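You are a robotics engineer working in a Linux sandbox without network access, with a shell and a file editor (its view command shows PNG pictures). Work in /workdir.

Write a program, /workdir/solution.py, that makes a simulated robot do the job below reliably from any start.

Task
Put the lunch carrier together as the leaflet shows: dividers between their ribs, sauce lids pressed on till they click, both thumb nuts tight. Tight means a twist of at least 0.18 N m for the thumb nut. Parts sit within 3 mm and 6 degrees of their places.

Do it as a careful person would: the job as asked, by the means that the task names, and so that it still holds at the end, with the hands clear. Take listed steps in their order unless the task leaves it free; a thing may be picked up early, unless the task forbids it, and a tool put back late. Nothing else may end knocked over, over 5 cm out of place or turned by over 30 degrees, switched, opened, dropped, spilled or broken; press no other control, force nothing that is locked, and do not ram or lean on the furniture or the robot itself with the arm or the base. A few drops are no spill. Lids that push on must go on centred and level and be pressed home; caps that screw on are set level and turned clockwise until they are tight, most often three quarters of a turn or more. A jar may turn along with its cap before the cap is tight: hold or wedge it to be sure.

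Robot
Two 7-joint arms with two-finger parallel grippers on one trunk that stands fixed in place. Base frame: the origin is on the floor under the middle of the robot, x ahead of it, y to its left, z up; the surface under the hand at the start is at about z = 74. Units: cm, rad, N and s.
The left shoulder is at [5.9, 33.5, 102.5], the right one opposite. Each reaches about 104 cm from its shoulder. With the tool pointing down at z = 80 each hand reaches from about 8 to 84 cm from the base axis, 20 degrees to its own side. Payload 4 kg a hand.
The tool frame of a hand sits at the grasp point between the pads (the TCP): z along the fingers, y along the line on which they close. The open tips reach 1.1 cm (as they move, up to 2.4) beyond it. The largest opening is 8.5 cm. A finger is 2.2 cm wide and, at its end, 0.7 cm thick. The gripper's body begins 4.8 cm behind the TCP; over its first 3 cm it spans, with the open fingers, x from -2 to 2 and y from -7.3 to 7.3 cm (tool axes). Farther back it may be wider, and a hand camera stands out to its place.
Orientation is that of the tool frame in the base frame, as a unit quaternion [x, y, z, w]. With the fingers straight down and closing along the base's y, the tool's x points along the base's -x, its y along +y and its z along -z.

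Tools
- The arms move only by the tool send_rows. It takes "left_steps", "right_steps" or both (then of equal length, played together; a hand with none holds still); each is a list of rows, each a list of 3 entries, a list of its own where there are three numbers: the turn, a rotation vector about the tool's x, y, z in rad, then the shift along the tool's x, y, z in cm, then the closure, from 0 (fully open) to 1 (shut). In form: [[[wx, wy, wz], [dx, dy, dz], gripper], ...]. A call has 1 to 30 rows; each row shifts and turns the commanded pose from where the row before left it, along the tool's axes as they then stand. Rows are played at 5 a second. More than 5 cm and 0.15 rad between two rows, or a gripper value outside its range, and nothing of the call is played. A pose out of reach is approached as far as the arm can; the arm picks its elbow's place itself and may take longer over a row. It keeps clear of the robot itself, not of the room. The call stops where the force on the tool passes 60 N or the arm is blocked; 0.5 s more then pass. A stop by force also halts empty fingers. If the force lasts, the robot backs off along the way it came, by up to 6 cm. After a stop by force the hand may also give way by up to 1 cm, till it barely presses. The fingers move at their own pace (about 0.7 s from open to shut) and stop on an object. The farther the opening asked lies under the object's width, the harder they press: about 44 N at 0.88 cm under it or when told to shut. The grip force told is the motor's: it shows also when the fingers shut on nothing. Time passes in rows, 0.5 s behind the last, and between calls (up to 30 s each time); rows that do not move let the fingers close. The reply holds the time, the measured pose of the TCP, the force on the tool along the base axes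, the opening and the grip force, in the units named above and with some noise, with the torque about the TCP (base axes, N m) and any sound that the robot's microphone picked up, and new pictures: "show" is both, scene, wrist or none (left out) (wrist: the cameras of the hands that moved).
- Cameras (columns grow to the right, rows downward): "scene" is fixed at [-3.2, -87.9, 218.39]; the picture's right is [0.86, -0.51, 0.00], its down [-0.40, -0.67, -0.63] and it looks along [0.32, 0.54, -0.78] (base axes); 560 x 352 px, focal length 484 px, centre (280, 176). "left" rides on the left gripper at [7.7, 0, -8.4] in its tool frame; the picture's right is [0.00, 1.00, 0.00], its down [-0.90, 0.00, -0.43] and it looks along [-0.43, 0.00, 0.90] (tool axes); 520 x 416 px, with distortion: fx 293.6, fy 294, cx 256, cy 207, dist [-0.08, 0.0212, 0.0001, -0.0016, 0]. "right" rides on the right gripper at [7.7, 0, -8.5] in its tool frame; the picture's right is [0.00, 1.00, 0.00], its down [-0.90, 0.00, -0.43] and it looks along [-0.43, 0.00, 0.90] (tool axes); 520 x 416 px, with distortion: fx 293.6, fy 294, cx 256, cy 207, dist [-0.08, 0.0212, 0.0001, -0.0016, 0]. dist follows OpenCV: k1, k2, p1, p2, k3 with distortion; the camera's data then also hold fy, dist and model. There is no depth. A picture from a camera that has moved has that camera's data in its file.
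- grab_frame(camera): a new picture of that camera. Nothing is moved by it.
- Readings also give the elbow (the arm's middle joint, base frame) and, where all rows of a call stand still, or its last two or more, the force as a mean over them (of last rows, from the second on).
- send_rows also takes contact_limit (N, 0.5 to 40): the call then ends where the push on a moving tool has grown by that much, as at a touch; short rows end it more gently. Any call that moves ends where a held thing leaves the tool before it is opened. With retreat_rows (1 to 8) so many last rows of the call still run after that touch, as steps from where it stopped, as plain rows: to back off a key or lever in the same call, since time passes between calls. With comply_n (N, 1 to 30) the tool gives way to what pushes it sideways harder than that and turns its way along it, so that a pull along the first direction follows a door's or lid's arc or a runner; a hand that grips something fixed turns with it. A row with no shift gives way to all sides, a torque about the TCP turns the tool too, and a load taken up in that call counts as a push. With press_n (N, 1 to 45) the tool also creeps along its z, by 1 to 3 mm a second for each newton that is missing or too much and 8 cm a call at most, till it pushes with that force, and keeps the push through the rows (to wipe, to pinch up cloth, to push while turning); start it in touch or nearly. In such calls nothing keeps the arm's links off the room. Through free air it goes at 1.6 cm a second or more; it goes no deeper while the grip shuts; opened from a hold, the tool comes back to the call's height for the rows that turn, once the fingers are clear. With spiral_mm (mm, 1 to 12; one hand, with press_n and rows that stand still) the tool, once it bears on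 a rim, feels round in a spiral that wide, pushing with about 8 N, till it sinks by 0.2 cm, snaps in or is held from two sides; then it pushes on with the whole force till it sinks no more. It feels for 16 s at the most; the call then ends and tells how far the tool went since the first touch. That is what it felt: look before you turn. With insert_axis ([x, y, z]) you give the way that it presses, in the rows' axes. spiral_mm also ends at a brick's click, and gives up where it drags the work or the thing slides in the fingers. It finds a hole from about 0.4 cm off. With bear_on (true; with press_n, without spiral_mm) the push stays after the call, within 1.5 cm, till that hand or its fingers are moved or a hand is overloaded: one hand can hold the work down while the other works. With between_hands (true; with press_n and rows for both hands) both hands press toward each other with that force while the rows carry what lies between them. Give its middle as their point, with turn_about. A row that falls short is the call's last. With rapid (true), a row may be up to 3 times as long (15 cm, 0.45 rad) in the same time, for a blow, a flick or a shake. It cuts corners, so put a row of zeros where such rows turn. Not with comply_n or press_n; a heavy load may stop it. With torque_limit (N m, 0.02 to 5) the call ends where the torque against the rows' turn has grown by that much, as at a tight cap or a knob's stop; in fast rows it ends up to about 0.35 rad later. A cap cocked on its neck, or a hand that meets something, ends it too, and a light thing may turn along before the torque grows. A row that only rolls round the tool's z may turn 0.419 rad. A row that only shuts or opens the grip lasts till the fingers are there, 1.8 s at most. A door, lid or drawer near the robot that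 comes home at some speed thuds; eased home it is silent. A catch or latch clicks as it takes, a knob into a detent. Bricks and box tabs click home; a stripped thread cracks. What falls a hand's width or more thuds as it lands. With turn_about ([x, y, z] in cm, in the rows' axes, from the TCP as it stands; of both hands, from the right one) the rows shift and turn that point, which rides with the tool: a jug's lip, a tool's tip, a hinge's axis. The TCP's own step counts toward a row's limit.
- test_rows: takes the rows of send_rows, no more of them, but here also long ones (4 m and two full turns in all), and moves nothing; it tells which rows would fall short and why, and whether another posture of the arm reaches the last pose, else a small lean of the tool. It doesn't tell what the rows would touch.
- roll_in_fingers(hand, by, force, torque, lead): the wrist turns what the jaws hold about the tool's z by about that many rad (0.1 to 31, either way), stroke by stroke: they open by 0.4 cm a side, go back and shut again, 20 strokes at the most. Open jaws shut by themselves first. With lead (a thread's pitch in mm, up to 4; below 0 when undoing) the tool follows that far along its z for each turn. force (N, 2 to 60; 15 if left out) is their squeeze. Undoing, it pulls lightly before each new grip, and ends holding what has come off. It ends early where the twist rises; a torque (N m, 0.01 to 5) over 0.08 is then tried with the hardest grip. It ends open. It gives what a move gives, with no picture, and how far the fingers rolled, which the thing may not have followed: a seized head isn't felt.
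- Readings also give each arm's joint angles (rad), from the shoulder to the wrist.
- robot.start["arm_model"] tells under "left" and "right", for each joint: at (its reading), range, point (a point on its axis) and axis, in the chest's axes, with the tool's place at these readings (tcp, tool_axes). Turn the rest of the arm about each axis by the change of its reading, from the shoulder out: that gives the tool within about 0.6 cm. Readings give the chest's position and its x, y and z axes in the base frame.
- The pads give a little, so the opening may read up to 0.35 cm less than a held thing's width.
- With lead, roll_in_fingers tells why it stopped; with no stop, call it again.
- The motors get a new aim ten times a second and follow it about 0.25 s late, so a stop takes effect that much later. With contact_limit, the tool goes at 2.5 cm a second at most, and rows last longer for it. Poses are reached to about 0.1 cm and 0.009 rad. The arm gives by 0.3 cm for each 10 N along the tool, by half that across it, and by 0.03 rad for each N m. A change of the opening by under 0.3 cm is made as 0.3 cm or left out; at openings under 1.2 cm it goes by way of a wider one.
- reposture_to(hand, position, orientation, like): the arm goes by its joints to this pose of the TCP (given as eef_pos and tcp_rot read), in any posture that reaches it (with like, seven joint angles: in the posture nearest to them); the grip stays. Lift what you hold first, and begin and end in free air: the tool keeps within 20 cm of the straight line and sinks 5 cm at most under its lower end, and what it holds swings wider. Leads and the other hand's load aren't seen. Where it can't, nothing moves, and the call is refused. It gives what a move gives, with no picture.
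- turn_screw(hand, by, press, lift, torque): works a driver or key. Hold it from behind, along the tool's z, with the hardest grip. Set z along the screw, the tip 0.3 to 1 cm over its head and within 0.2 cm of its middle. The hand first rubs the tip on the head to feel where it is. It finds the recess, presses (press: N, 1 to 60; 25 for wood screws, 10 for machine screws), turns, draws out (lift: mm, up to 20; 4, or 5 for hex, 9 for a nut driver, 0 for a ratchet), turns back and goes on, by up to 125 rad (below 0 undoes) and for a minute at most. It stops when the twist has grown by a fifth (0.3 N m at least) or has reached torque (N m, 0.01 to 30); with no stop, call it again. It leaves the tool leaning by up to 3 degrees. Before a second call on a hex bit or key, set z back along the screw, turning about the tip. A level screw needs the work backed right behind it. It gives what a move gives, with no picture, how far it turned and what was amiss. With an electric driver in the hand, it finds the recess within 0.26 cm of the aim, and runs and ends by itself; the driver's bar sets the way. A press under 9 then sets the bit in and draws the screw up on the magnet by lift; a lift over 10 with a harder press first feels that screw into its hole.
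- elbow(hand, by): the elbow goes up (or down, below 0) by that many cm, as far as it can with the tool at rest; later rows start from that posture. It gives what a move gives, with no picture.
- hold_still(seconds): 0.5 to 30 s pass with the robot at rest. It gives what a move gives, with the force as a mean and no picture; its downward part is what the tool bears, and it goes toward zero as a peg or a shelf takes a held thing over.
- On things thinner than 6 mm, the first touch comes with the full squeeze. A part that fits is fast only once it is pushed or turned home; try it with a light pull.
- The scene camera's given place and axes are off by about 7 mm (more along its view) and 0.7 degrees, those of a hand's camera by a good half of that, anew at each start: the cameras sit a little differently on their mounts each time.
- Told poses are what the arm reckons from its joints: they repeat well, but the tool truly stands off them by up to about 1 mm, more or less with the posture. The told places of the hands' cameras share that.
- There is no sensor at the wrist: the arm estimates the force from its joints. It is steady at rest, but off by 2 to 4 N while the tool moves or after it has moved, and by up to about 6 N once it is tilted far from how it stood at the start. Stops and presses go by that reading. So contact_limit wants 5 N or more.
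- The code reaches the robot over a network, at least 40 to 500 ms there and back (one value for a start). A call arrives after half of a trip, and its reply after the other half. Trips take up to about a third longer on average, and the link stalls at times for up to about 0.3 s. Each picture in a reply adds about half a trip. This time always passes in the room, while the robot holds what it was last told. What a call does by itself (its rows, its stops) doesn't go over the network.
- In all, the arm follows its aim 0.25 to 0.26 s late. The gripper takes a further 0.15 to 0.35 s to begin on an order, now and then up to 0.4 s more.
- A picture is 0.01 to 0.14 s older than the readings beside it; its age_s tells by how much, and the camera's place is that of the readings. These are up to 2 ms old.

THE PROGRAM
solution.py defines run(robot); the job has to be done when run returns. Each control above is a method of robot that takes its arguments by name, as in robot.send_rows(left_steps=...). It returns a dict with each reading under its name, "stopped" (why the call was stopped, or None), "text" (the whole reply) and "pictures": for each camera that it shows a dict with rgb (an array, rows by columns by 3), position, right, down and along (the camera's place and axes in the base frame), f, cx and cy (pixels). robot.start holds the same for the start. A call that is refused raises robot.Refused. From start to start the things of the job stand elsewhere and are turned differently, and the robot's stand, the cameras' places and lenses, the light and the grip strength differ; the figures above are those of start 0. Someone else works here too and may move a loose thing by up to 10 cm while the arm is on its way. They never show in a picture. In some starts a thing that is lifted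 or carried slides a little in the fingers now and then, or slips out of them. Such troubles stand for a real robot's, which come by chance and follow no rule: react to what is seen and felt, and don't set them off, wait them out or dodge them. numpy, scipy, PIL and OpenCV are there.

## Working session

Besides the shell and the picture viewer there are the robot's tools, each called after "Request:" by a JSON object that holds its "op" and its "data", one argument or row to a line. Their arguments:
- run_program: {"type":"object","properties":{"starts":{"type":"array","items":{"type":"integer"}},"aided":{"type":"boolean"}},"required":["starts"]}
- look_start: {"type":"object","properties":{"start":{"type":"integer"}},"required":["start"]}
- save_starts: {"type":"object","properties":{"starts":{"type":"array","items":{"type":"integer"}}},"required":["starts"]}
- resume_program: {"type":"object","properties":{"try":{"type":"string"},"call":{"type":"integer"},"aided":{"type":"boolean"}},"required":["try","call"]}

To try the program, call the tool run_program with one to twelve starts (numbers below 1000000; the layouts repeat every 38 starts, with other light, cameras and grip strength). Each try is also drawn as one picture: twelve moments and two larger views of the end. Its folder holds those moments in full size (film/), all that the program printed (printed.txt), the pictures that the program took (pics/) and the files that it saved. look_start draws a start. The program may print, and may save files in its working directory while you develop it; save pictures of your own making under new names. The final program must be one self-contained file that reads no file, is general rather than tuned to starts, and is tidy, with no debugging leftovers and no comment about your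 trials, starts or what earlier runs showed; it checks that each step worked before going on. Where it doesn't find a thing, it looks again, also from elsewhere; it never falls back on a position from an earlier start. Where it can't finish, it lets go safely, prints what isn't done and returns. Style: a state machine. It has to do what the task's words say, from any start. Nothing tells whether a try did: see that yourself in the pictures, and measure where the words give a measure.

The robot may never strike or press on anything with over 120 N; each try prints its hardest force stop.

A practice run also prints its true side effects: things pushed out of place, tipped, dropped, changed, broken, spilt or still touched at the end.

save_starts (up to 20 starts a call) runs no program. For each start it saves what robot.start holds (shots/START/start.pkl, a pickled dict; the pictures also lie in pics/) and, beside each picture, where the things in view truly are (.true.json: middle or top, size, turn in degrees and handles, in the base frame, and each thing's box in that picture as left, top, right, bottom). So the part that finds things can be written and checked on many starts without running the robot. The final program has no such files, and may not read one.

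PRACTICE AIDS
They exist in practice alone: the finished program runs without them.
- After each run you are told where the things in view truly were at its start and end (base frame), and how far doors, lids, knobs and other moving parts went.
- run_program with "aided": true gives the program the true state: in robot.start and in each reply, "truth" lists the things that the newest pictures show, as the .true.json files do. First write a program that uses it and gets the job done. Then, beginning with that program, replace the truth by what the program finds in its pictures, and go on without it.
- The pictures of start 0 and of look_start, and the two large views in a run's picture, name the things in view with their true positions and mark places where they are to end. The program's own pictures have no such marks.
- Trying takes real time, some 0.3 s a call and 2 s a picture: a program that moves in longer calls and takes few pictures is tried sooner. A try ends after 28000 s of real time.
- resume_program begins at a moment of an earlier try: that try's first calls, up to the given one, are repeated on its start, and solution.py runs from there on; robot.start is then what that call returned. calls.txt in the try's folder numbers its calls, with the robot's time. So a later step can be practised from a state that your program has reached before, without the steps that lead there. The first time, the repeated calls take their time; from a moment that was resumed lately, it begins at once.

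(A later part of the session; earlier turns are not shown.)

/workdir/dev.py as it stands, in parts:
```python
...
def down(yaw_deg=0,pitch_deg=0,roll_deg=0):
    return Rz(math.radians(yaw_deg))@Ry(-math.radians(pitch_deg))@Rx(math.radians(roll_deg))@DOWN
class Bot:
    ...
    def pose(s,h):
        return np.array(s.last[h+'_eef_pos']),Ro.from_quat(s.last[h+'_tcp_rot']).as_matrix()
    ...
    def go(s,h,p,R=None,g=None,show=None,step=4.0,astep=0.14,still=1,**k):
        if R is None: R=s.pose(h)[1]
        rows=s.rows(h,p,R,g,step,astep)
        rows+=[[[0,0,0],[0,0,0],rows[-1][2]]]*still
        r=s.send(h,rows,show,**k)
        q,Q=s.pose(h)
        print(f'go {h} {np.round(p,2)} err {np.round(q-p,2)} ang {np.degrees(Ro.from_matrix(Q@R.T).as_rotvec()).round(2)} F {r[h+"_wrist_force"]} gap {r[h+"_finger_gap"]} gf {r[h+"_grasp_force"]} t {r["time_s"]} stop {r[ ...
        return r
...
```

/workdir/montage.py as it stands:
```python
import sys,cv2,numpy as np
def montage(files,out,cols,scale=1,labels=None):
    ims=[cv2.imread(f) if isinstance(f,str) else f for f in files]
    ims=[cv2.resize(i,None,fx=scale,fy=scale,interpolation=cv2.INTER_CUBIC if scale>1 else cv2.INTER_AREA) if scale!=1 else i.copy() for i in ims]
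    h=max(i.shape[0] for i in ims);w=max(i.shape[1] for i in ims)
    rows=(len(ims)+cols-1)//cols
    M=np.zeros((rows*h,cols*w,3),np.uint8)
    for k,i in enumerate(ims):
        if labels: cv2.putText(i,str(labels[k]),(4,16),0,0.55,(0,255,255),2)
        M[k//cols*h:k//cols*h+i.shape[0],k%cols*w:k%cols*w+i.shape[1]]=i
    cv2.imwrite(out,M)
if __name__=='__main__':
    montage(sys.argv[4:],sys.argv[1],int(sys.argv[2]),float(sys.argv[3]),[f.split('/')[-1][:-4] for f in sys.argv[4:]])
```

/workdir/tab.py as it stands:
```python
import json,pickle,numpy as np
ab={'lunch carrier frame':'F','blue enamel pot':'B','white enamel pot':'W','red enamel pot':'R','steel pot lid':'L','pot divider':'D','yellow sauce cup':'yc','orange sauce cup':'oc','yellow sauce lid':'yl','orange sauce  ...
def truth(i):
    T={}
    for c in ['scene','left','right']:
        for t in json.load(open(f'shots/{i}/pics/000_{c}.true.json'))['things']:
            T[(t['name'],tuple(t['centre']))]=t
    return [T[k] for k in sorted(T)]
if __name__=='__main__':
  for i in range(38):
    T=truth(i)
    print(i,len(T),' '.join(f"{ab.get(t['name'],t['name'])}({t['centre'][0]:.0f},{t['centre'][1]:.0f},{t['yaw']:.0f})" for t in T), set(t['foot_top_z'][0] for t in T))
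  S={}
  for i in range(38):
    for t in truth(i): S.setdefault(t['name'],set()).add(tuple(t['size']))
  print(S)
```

View /workdir/v/m.png

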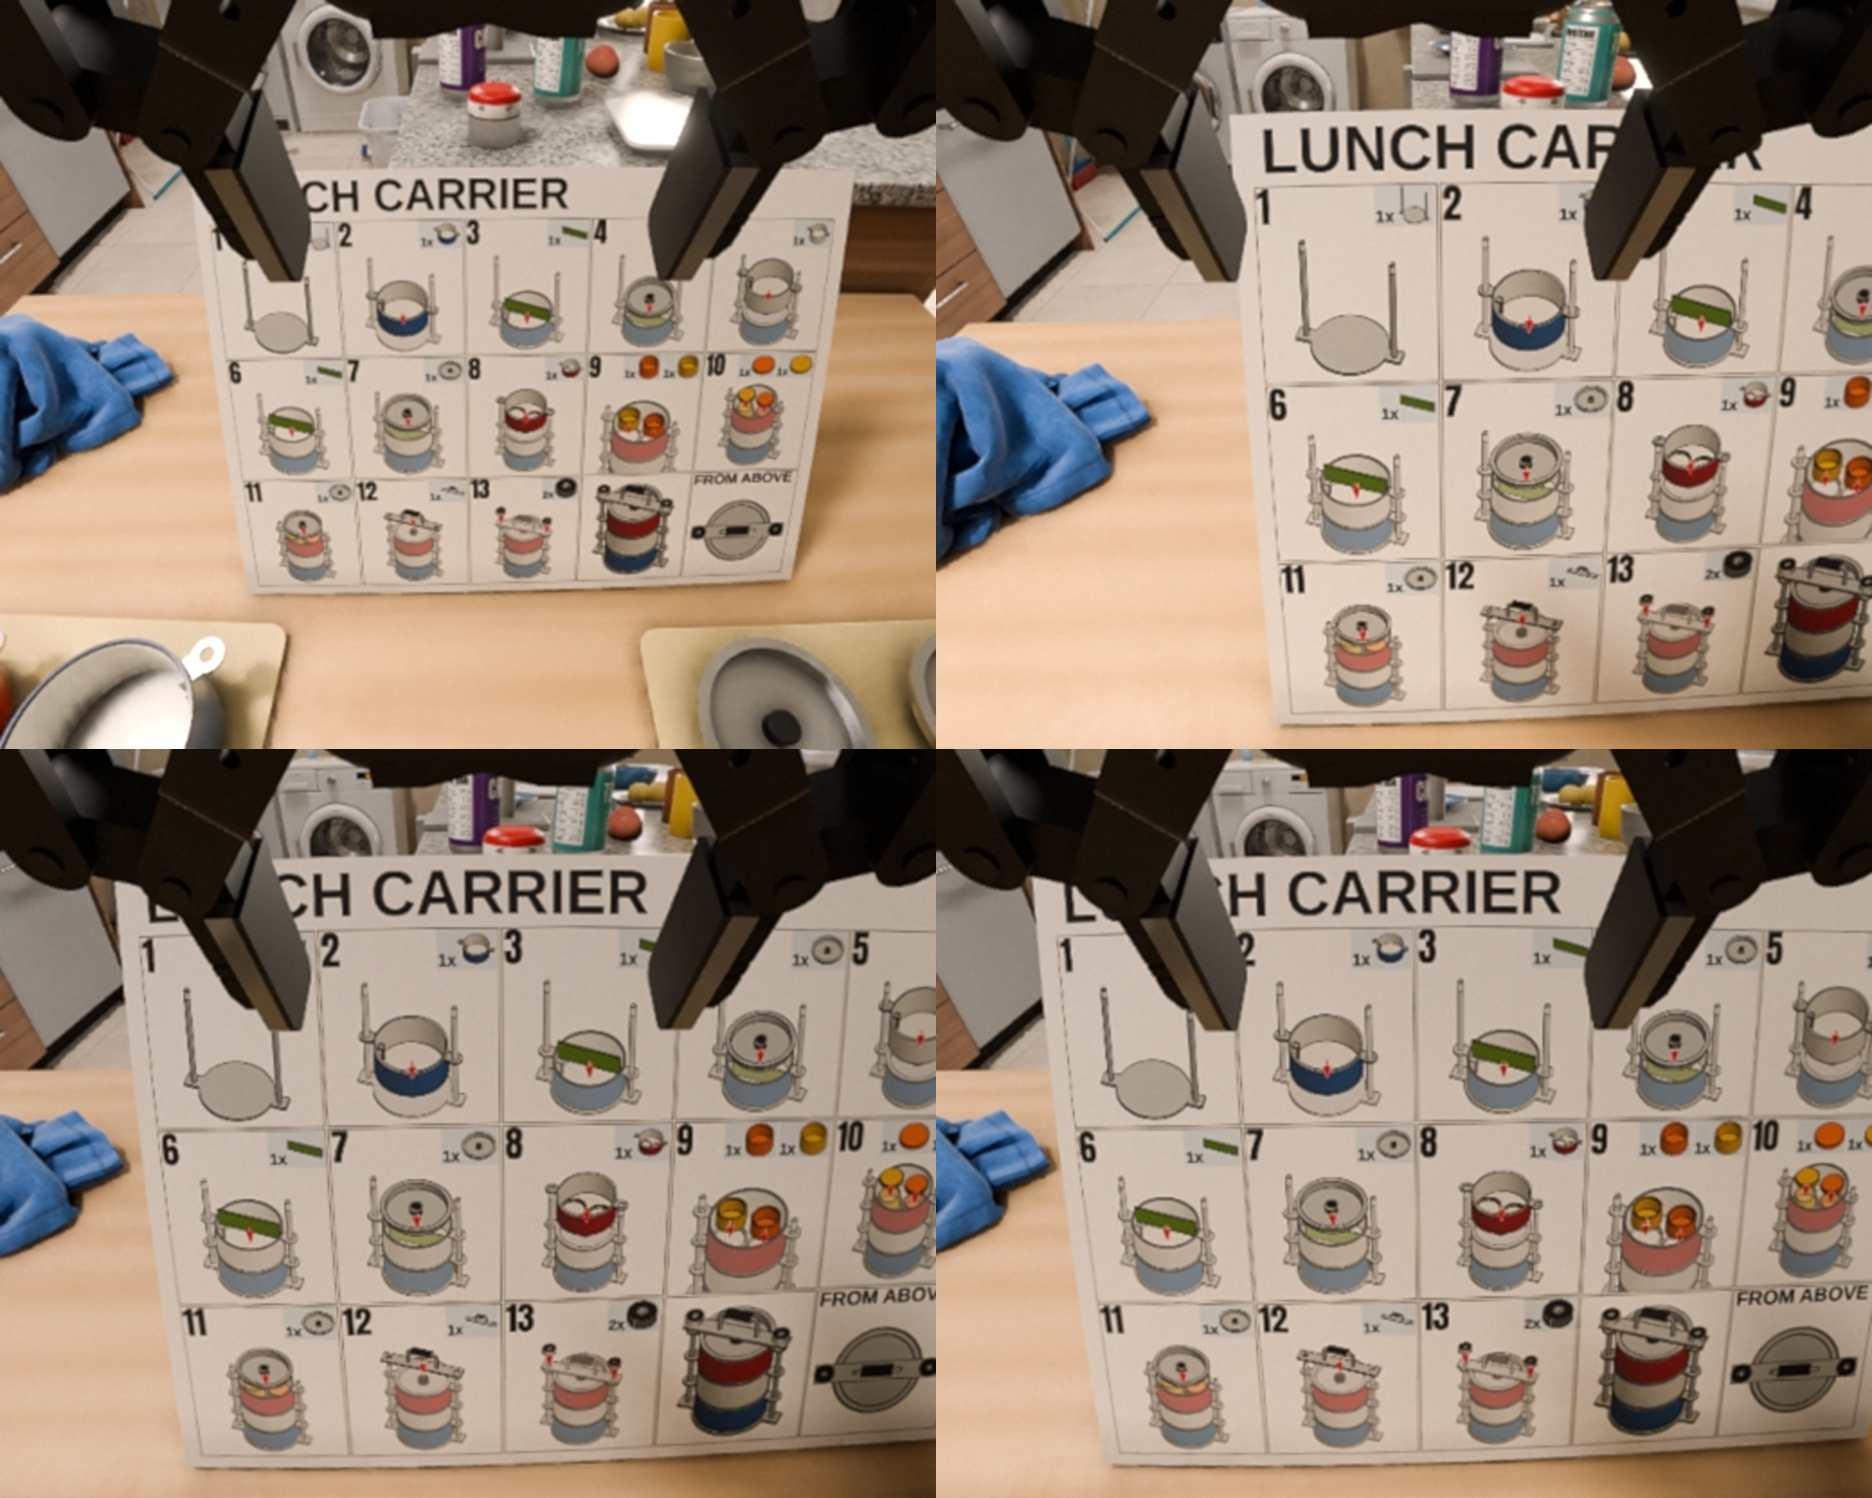

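View /workdir/v/m2.png

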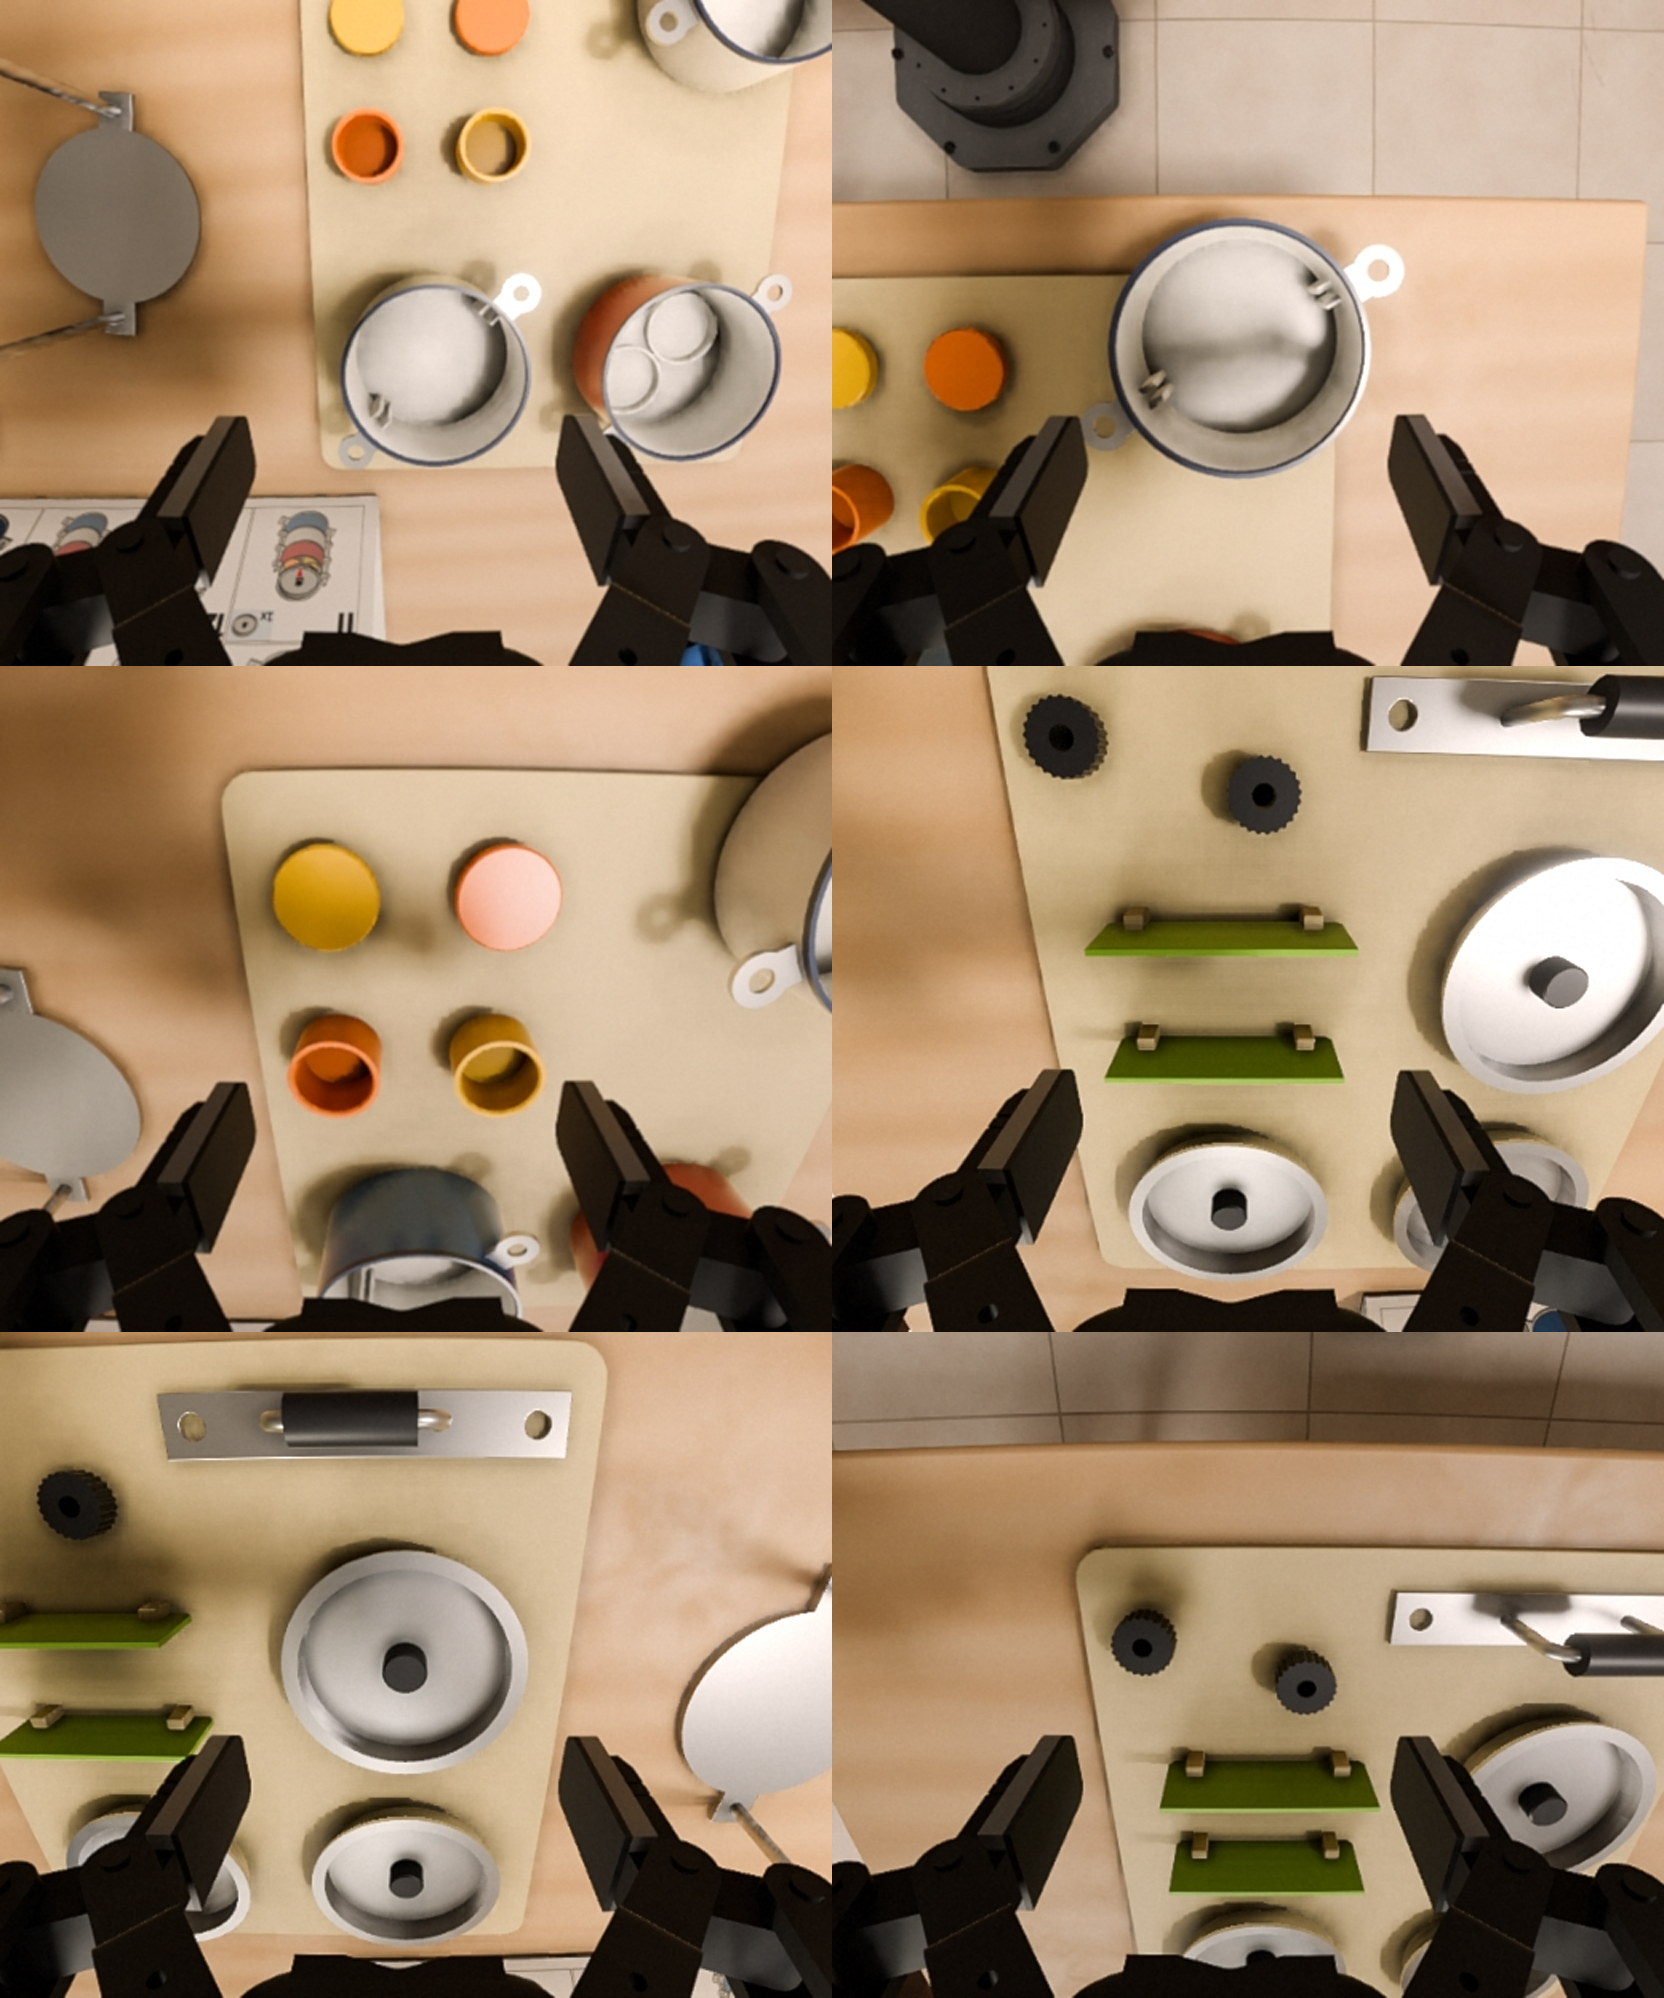

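```bash
cd /workdir
cat > solution.py <<'E'
import sys; sys.path.insert(0,'/workdir')
from dev import *
import time
def camlook(b,h,c,target,up):
    al=np.array(target,float)-np.array(c,float); al/=np.linalg.norm(al)
    up=np.array(up,float); dn=-(up-al*(up@al)); dn/=np.linalg.norm(dn); rt=np.cross(dn,al)
    C=np.array([[0,1,0],[-.903,0,-.43],[-.43,0,.903]]).T
    R=np.stack([rt,dn,al],1)@np.linalg.inv(C); U,_,V=np.linalg.svd(R); R=U@V
    p=np.array(c)-R@np.array([7.7,0,-8.4])
    try:
        b.last=b.r.reposture_to(hand=h,position=p.tolist(),orientation=Ro.from_matrix(R).as_quat().tolist())
    except b.r.Refused as e: print('refused',e)
    b.go(h,p,R)
def run(robot):
    t=time.time()
    b=Bot(robot)
    b.go('right',[45,-15,103],down(),g=0.96)
    b.go('left',[45,30,112],down())
    camlook(b,'left',[45,15,113],[45,-15,113],[0,0,-1])
    robot.grab_frame(camera='left')
    for yaw in (90,180,270):
        b.go('right',[45,-15,103],down(yaw))
        r=robot.grab_frame(camera='left')
    b.go('right',[45,-15,103],down(270),g=0,still=6)
    r=robot.grab_frame(camera='left')
    print({k:v for k,v in r.items() if k not in('pictures','truth')})
    print(time.time()-t)
E
```

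```text
(no output)
```

Request:
{"op": "run_program", "data": {
  "starts": [0]
}}

```text
start 0: the program ran to its end; ended at 31 s after 13 calls; force stops 0; side effects: none; picture: runs/005_start0/film.png
truly, at the start (base frame, cm): lunch carrier frame middle [61.8, 9.0, 83.8], turned -6.0 degrees; blue enamel pot middle [71.0, 29.5, 77.5], turned -45.0 degrees; steel pot lid middle [72.4, -11.1, 75.6], turned -90.0 degrees; pot divider middle [61.9, -25.6, 76.5], turned -90.0 degrees; white enamel pot middle [49.2, 47.1, 77.5], turned 120.0 degrees; steel pot lid middle [72.4, -25.6, 75.6], turned -90.0 degrees; pot divider middle [56.4, -25.6, 76.5], turned -90.0 degrees; red enamel pot middle [71.0, 44.2, 77.5], turned -45.0 degrees; steel pot lid middle [58.6, -11.1, 75.6], turned -90.0 degrees; yellow sauce cup middle [58.2, 33.0, 76.1], turned -90.0 degrees; orange sauce cup middle [58.2, 25.8, 76.1], turned -90.0 degrees; handle bar middle [48.6, -12.6, 77.2], turned -90.0 degrees; yellow sauce lid middle [50.7, 25.8, 75.4], turned 180.0 degrees; thumb nut middle [51.3, -24.1, 75.6], turned 72.0 degrees; orange sauce lid middle [50.7, 33.0, 75.4], turned 180.0 degrees; thumb nut middle [49.4, -30.9, 75.6], turned -180.0 degrees
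truly, at the end (base frame, cm): lunch carrier frame middle [61.8, 9.0, 83.8], turned -6.0 degrees; blue enamel pot middle [71.0, 29.5, 77.5], turned -45.0 degrees; steel pot lid middle [72.4, -11.1, 75.6], turned -90.0 degrees; pot divider middle [61.9, -25.6, 76.5], turned -90.0 degrees; white enamel pot middle [49.2, 47.1, 77.5], turned 120.0 degrees; steel pot lid middle [72.4, -25.6, 75.6], turned -90.0 degrees; pot divider middle [56.4, -25.6, 76.5], turned -90.0 degrees; red enamel pot middle [71.0, 44.2, 77.5], turned -45.0 degrees; steel pot lid middle [58.6, -11.1, 75.6], turned -90.0 degrees; yellow sauce cup middle [58.2, 33.0, 76.1], turned -90.0 degrees; orange sauce cup middle [58.2, 25.8, 76.1], turned -90.0 degrees; handle bar middle [48.6, -12.6, 77.2], turned -90.0 degrees; yellow sauce lid middle [50.7, 25.8, 75.4], turned 180.0 degrees; thumb nut middle [51.3, -24.1, 75.6], turned 72.0 degrees; orange sauce lid middle [50.7, 33.0, 75.4], turned 180.0 degrees; thumb nut middle [49.4, -30.9, 75.6], turned -180.0 degrees
go right [ 45 -15 103] err [0.   0.09 0.04] ang [0.   0.11 0.11] F [-0.5, 0.5, -0.6] gap 0.27 gf 0.1 t 1.5 stop None
go left [ 45  30 112] err [0.01 0.03 0.1 ] ang [ 0.   -0.11 -0.11] F [-0.2, -1.8, -0.7] gap 8.51 gf 0.1 t 3.4 stop None
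go left [ 45.     4.11 116.34] err [0.03 0.05 0.01] ang [-0.32 -0.01  0.29] F [0.0, -3.2, 0.3] gap 8.51 gf 0.1 t 17.0 stop None
go right [ 45 -15 103] err [-0.13  0.07 -0.1 ] ang [ 0.08 -0.24 -7.7 ] F [0.0, 2.3, 1.0] gap 0.27 gf 0.0 t 20.6 stop None
go right [ 45 -15 103] err [-0.2   0.11 -0.03] ang [  0.26  -0.26 -97.86] F [0.3, 1.8, 0.9] gap 0.27 gf 0.0 t 21.9 stop None
go right [ 45 -15 103] err [-0.04 -0.05 -0.08] ang [0.   0.16 0.49] F [-0.1, 0.6, 0.1] gap 0.27 gf 0.1 t 27.6 stop None
go right [ 45 -15 103] err [0.03 0.   0.  ] ang [0.   0.16 0.16] F [-0.3, 2.3, 0.3] gap 8.51 gf 0.1 t 30.6 stop None
{'stopped': None, 'text': 'taken', 'taken': ''}
35.927716970443726
```

```bash
cd /workdir; d=$(ls -d runs/*|tail -1); cut -c1-300 $d/printed.txt; ls $d/pics
```

```text
go right [ 45 -15 103] err [0.   0.09 0.04] ang [0.   0.11 0.11] F [-0.5, 0.5, -0.6] gap 0.27 gf 0.1 t 1.5 stop None
go left [ 45  30 112] err [0.01 0.03 0.1 ] ang [ 0.   -0.11 -0.11] F [-0.2, -1.8, -0.7] gap 8.51 gf 0.1 t 3.4 stop None
go left [ 45.     4.11 116.34] err [0.03 0.05 0.01] ang [-0.32 -0.01  0.29] F [0.0, -3.2, 0.3] gap 8.51 gf 0.1 t 17.0 stop None
go right [ 45 -15 103] err [-0.13  0.07 -0.1 ] ang [ 0.08 -0.24 -7.7 ] F [0.0, 2.3, 1.0] gap 0.27 gf 0.0 t 20.6 stop None
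go right [ 45 -15 103] err [-0.2   0.11 -0.03] ang [  0.26  -0.26 -97.86] F [0.3, 1.8, 0.9] gap 0.27 gf 0.0 t 21.9 stop None
go right [ 45 -15 103] err [-0.04 -0.05 -0.08] ang [0.   0.16 0.49] F [-0.1, 0.6, 0.1] gap 0.27 gf 0.1 t 27.6 stop None
go right [ 45 -15 103] err [0.03 0.   0.  ] ang [0.   0.16 0.16] F [-0.3, 2.3, 0.3] gap 8.51 gf 0.1 t 30.6 stop None
{'stopped': None, 'text': 'taken', 'taken': ''}
35.927716970443726
000_left.json
000_left.png
000_right.json
000_right.png
000_scene.json
000_scene.png
006_left.json
006_left.png
008_left.json
008_left.png
011_left.json
011_left.png
014_left.json
014_left.png
016_left.json
016_left.png
```

```bash
cd /workdir; d=runs/005_start0/pics; python3 montage.py v/m.png 2 1.7 $d/006_left.png $d/008_left.png $d/014_left.png $d/016_left.png; cat $d/006_left.json
```

```text
{"position": [44.92, 15.07, 112.98], "right": [1.0, 0.0057, -0.0004], "down": [0.0004, 0.0049, 1.0], "along": [0.0057, -1.0, 0.0048], "f": 293.6, "cx": 256.0, "cy": 207.0, "fy": 294.0, "dist": [-0.08, 0.0212, 0.0001, -0.0016, 0], "model": "radial", "age_s": 0.029}
```

View /workdir/v/m.png

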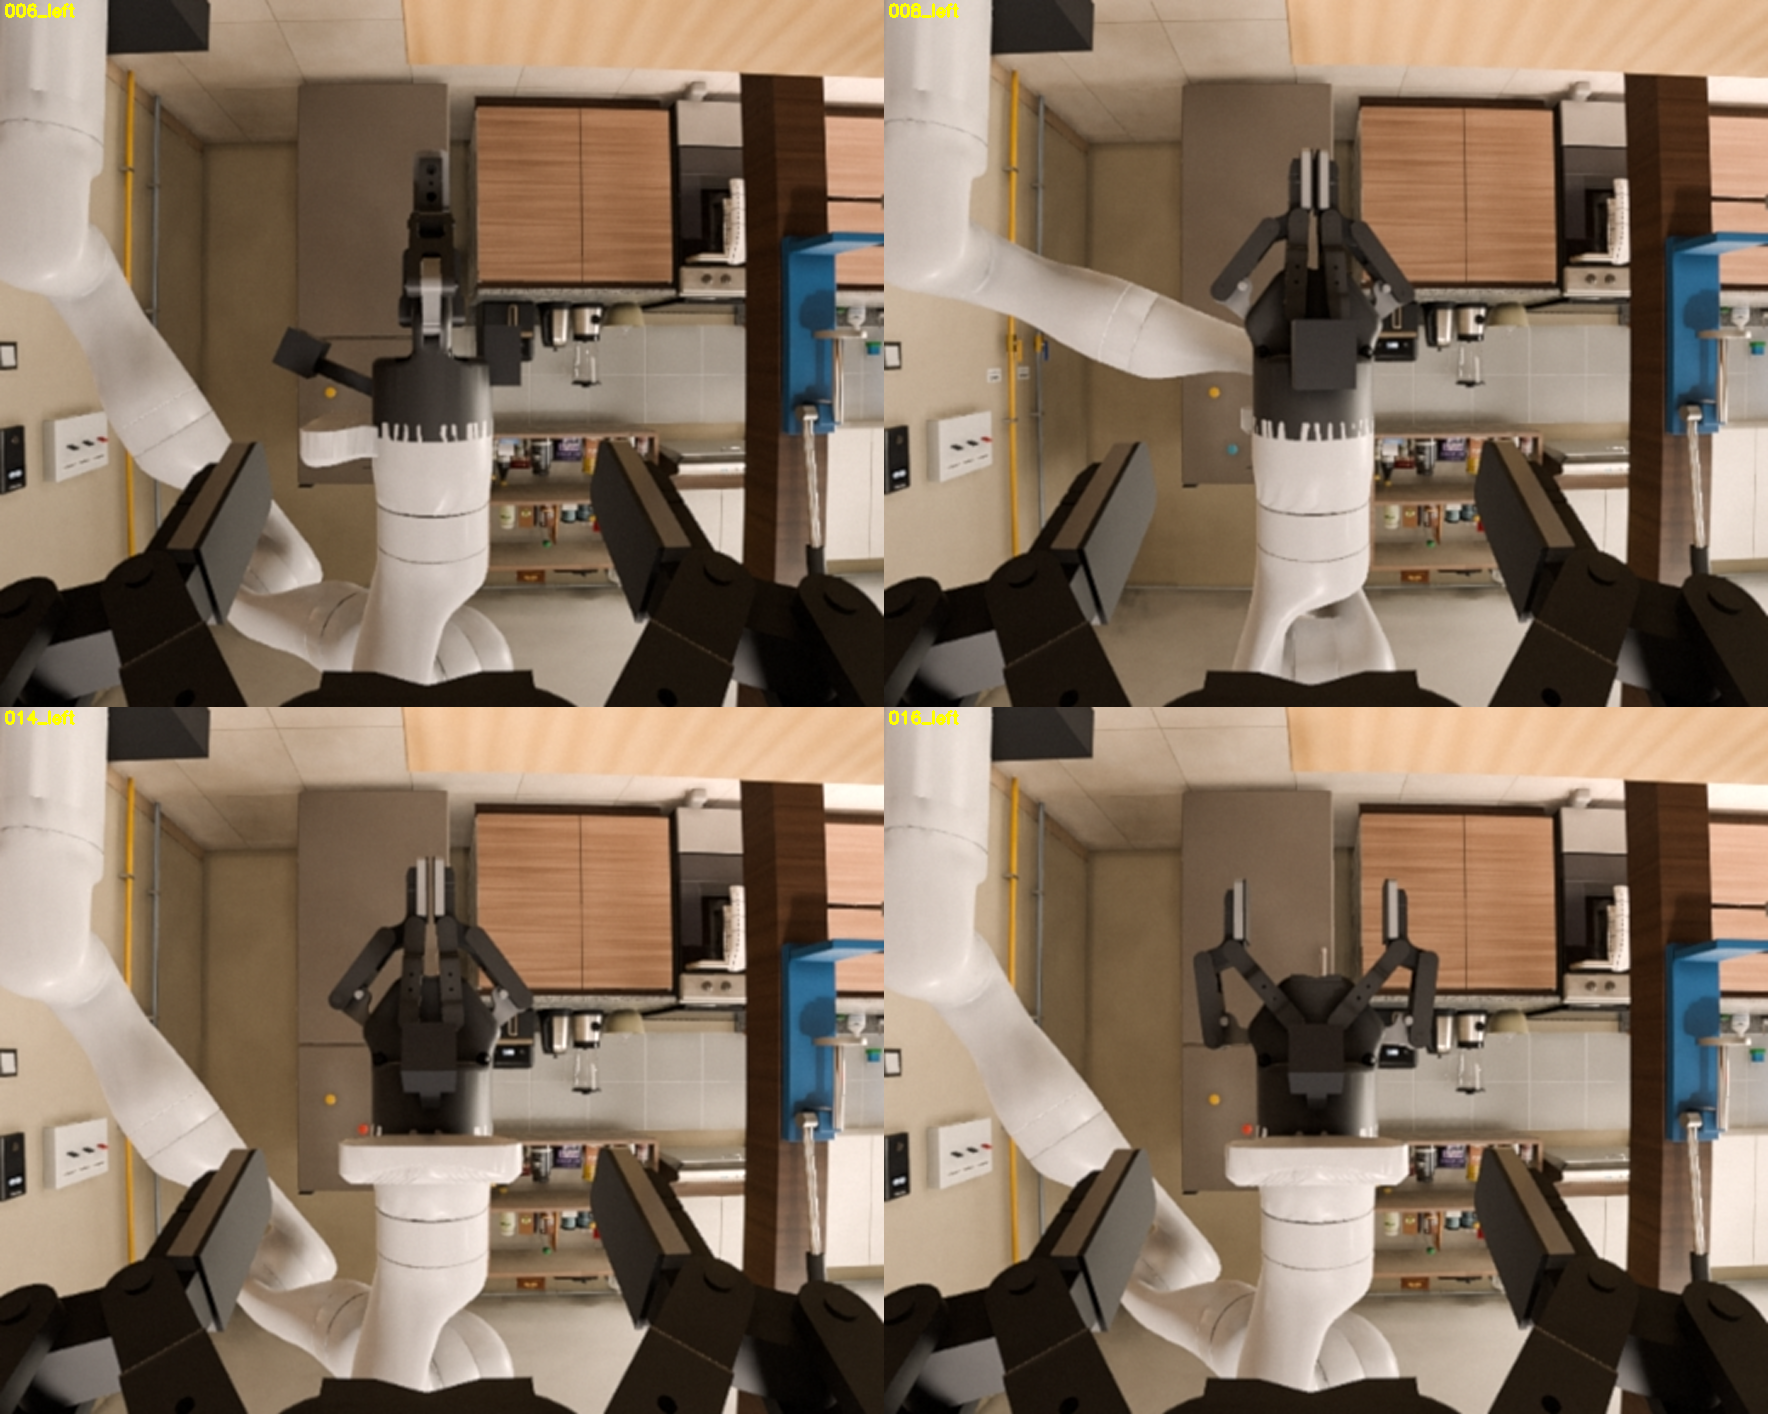

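```bash
cd /workdir
cat > solution.py <<'E'
import sys; sys.path.insert(0,'/workdir')
from dev import *
def run(robot):
    b=Bot(robot)
    b.go('right',[45,-35,108])
    b.go('left',[47,9.7,103],down(90),g=0.96)
    b.go('left',[47,9.7,103],down(180),g=0.96)
    rod=np.array([61.8-6.55*math.cos(0.105),9+6.55*math.sin(0.105)])
    def probe(xr,yr,yaw):
        R=down(yaw); p=np.r_[rod,0]-R@np.array([xr,yr,0])
        b.go('left',[p[0],p[1],b.pose('left')[0][2]],R)
        b.go('left',[p[0],p[1],88],R)
        r=b.go('left',[p[0],p[1],77.5],R,contact_limit=6,step=1)
        print('PROBE',xr,yr,'tool z',round(r['left_eef_pos'][2]-93.6,2),r['stopped'])
        b.go('left',[p[0],p[1],88],R)
    for xr,yr in [(8,0),(8,1.3),(8,2.0),(5.2,0),(5.2,1.3),(6,0),(10.5,0)]:
        probe(xr,yr,180)
    r=robot.grab_frame(camera='left')
    b.go('left',[47,9.7,103],down(180))
    b.go('left',[47,9.7,103],down(90))
    b.go('left',[47,9.7,103],down(0))
    for xr,yr in [(-6,0),(-4.8,0)]:
        probe(xr,yr,0)
E
```

```text
(no output)
```

Request:
{"op": "run_program", "data": {
  "starts": [0]
}}

```text
start 0: the program ran to its end; ended at 86 s after 43 calls; force stops 0; side effects: none; picture: runs/006_start0/film.png
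truly, at the start (base frame, cm): lunch carrier frame middle [61.8, 9.0, 83.8], turned -6.0 degrees; blue enamel pot middle [71.0, 29.5, 77.5], turned -45.0 degrees; steel pot lid middle [72.4, -11.1, 75.6], turned -90.0 degrees; pot divider middle [61.9, -25.6, 76.5], turned -90.0 degrees; white enamel pot middle [49.2, 47.1, 77.5], turned 120.0 degrees; steel pot lid middle [72.4, -25.6, 75.6], turned -90.0 degrees; pot divider middle [56.4, -25.6, 76.5], turned -90.0 degrees; red enamel pot middle [71.0, 44.2, 77.5], turned -45.0 degrees; steel pot lid middle [58.6, -11.1, 75.6], turned -90.0 degrees; yellow sauce cup middle [58.2, 33.0, 76.1], turned -90.0 degrees; orange sauce cup middle [58.2, 25.8, 76.1], turned -90.0 degrees; handle bar middle [48.6, -12.6, 77.2], turned -90.0 degrees; yellow sauce lid middle [50.7, 25.8, 75.4], turned 180.0 degrees; thumb nut middle [51.3, -24.1, 75.6], turned 72.0 degrees; orange sauce lid middle [50.7, 33.0, 75.4], turned 180.0 degrees; thumb nut middle [49.4, -30.9, 75.6], turned -180.0 degrees
truly, at the end (base frame, cm): lunch carrier frame middle [61.8, 8.9, 83.8], turned -6.0 degrees; blue enamel pot middle [71.0, 29.5, 77.5], turned -45.0 degrees; steel pot lid middle [72.4, -11.1, 75.6], turned -90.0 degrees; pot divider middle [61.9, -25.6, 76.5], turned -90.0 degrees; white enamel pot middle [49.2, 47.1, 77.5], turned 120.0 degrees; steel pot lid middle [72.4, -25.6, 75.6], turned -90.0 degrees; pot divider middle [56.4, -25.6, 76.5], turned -90.0 degrees; red enamel pot middle [71.0, 44.2, 77.5], turned -45.0 degrees; steel pot lid middle [58.6, -11.1, 75.6], turned -90.0 degrees; orange sauce cup middle [58.2, 25.8, 76.1], turned -90.0 degrees; handle bar middle [48.6, -12.6, 77.2], turned -90.0 degrees;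 yellow sauce lid middle [50.7, 25.8, 75.4], turned 180.0 degrees; thumb nut middle [51.3, -24.1, 75.6], turned 72.0 degrees; orange sauce lid middle [50.7, 33.0, 75.4], turned 180.0 degrees; thumb nut middle [49.4, -30.9, 75.6], turned -180.0 degrees; enamel pot board middle [62.7, 37.0, 74.4], turned -90.0 degrees
 on the row's line, as far along as the tool got
go left [49.29  9.69 88.  ] err [0.02 0.04 0.01] ang [-0.11  0.34  0.  ] F [0.3, -0.7, 0.2] gap 0.27 gf 0.0 t 52.1 stop None
go left [44.79  9.69 88.01] err [-0.01  0.    0.  ] ang [0.   0.34 0.  ] F [0.3, -1.1, 0.3] gap 0.27 gf 0.1 t 53.5 stop None
go left [44.79  9.69 88.  ] err [-0.01 -0.03  0.03] ang [ 0.11 -0.34  0.  ] F [0.5, 0.1, -1.6] gap 0.27 gf 0.0 t 54.7 stop None
go left [44.79  9.69 77.5 ] err [ 0.04 -0.05 -0.1 ] ang [-0.23  0.    0.  ] F [0.2, -1.2, 1.2] gap 0.27 gf 0.1 t 59.8 stop None
PROBE 10.5 0 tool z -16.2 None
go left [44.79  9.69 88.  ] err [ 0.   -0.05  0.05] ang [-0.34  0.    0.  ] F [-0.2, 0.0, -0.4] gap 0.27 gf 0.2 t 61.4 stop None
go left [ 47.    9.7 103. ] err [-0.03 -0.07 -0.05] ang [0.34 0.23 0.  ] F [-0.2, -1.1, 0.4] gap 0.27 gf 0.0 t 63.5 stop None
go left [ 47.    9.7 103. ] err [ 0.05  0.05 -0.01] ang [ 0.32 -0.16  0.32] F [-0.4, -2.2, 1.5] gap 0.27 gf 0.2 t 66.8 stop None
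go left [ 47.    9.7 103. ] err [ 0.02 -0.08 -0.04] ang [-0.46 -0.11  0.  ] F [0.8, -2.0, 0.3] gap 0.27 gf 0.0 t 70.2 stop None
go left [ 49.29   9.69 102.96] err [ 0.    0.   -0.02] ang [0.34 0.23 0.  ] F [-0.5, -1.6, -0.5] gap 0.27 gf 0.1 t 71.3 stop None
go left [49.29  9.69 88.  ] err [-0.07 -0.02  0.01] ang [-0.23  0.    0.  ] F [0.5, -0.8, -0.5] gap 0.27 gf 0.1 t 73.1 stop None
go left [49.29  9.69 77.5 ] err [ 0.09 -0.04  0.01] ang [-0.23  0.    0.  ] F [1.3, -1.6, 0.8] gap 0.27 gf 0.1 t 78.2 stop None
PROBE -6 0 tool z -16.09 None
go left [49.29  9.69 88.  ] err [ 0.   -0.09  0.02] ang [ 0.34 -0.23 -0.11] F [-1.3, -1.1, 0.1] gap 0.27 gf 0.2 t 79.8 stop None
go left [50.49  9.69 88.02] err [-0.01  0.15 -0.04] ang [-0.23  0.11 -0.11] F [-1.7, -0.4, 1.2] gap 0.27 gf 0.1 t 80.9 stop None
go left [50.49  9.69 88.  ] err [ 0.   -0.09  0.  ] ang [ 0.34 -0.23 -0.11] F [-0.1, 0.0, -0.1] gap 0.27 gf 0.1 t 82.1 stop None
go left [50.49  9.69 77.5 ] err [ 0.08 -0.1   7.76] ang [ 0.34 -0.34 -0.11] F [0.2, 0.3, 0.2] gap 0.27 gf 0.1 t 84.4 stop stopped in row 4 (left hand): the force on the tool changed by as much as was asked; the commanded pose now lies on the row's line, as far along as the tool got
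PROBE -4.8 0 tool z -8.34 stopped in row 4 (left hand): the force on the tool changed by as much as was asked; the commanded pose now lies on the row's line, as far along as the tool got
go left [50.49  9.69 88.  ] err [-0.05  0.07  0.01] ang [ 0.11  0.46 -0.11] F [0.5, 0.6, -1.9] gap 0.27 gf 0.1 t 85.5 stop None
```

```bash
cd /workdir; d=$(ls -d runs/*|tail -1); grep -B1 PROBE $d/printed.txt | cut -c1-250
```

```text
go left [47.29  9.69 77.5 ] err [ 0.1  -0.03  7.54] ang [-0.23 -0.46  0.34] F [0.1, -1.5, 0.7] gap 0.27 gf 0.0 t 13.7 stop stopped in row 5 (left hand): the force on the tool changed by as much as was asked; the commanded pose now lies on the row's l
PROBE 8 0 tool z -8.56 stopped in row 5 (left hand): the force on the tool changed by as much as was asked; the commanded pose now lies on the row's line, as far along as the tool got
--
go left [47.29 10.99 77.5 ] err [-0.03  0.05  7.48] ang [-0.   -0.11  0.23] F [-0.3, -1.3, -1.8] gap 0.27 gf 0.0 t 19.6 stop stopped in row 4 (left hand): the force on the tool changed by as much as was asked; the commanded pose now lies on the row's
PROBE 8 1.3 tool z -8.62 stopped in row 4 (left hand): the force on the tool changed by as much as was asked; the commanded pose now lies on the row's line, as far along as the tool got
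--
go left [47.29 11.69 77.5 ] err [-0.04 -0.02 -0.02] ang [-0.11  0.23  0.34] F [0.0, -0.7, 0.4] gap 0.27 gf 0.1 t 28.2 stop None
PROBE 8 2.0 tool z -16.12 None
--
go left [50.09  9.69 77.5 ] err [0.05 0.04 5.23] ang [ 0.11 -0.23  0.23] F [2.6, -2.2, 0.6] gap 0.27 gf 0.0 t 35.4 stop stopped in row 7 (left hand): the force on the tool changed by as much as was asked; the commanded pose now lies on the row's line
PROBE 5.2 0 tool z -10.87 stopped in row 7 (left hand): the force on the tool changed by as much as was asked; the commanded pose now lies on the row's line, as far along as the tool got
--
go left [50.09 10.99 77.5 ] err [ 0.04 -0.04  1.95] ang [-0.11 -0.46 -0.11] F [-1.1, -0.3, -0.3] gap 0.27 gf 0.0 t 43.8 stop stopped in row 10 (left hand): the force on the tool changed by as much as was asked; the commanded pose now lies on the row'
PROBE 5.2 1.3 tool z -14.15 stopped in row 10 (left hand): the force on the tool changed by as much as was asked; the commanded pose now lies on the row's line, as far along as the tool got
--
go left [49.29  9.69 77.5 ] err [-0.03 -0.01  5.6 ] ang [ 0.11 -0.46  0.  ] F [1.3, -0.2, 0.8] gap 0.27 gf 0.0 t 50.8 stop stopped in row 6 (left hand): the force on the tool changed by as much as was asked; the commanded pose now lies on the row's l
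PROBE 6 0 tool z -10.5 stopped in row 6 (left hand): the force on the tool changed by as much as was asked; the commanded pose now lies on the row's line, as far along as the tool got
--
go left [44.79  9.69 77.5 ] err [ 0.04 -0.05 -0.1 ] ang [-0.23  0.    0.  ] F [0.2, -1.2, 1.2] gap 0.27 gf 0.1 t 59.8 stop None
PROBE 10.5 0 tool z -16.2 None
--
go left [49.29  9.69 77.5 ] err [ 0.09 -0.04  0.01] ang [-0.23  0.    0.  ] F [1.3, -1.6, 0.8] gap 0.27 gf 0.1 t 78.2 stop None
PROBE -6 0 tool z -16.09 None
--
go left [50.49  9.69 77.5 ] err [ 0.08 -0.1   7.76] ang [ 0.34 -0.34 -0.11] F [0.2, 0.3, 0.2] gap 0.27 gf 0.1 t 84.4 stop stopped in row 4 (left hand): the force on the tool changed by as much as was asked; the commanded pose now lies on the row's li
PROBE -4.8 0 tool z -8.34 stopped in row 4 (left hand): the force on the tool changed by as much as was asked; the commanded pose now lies on the row's line, as far along as the tool got
```

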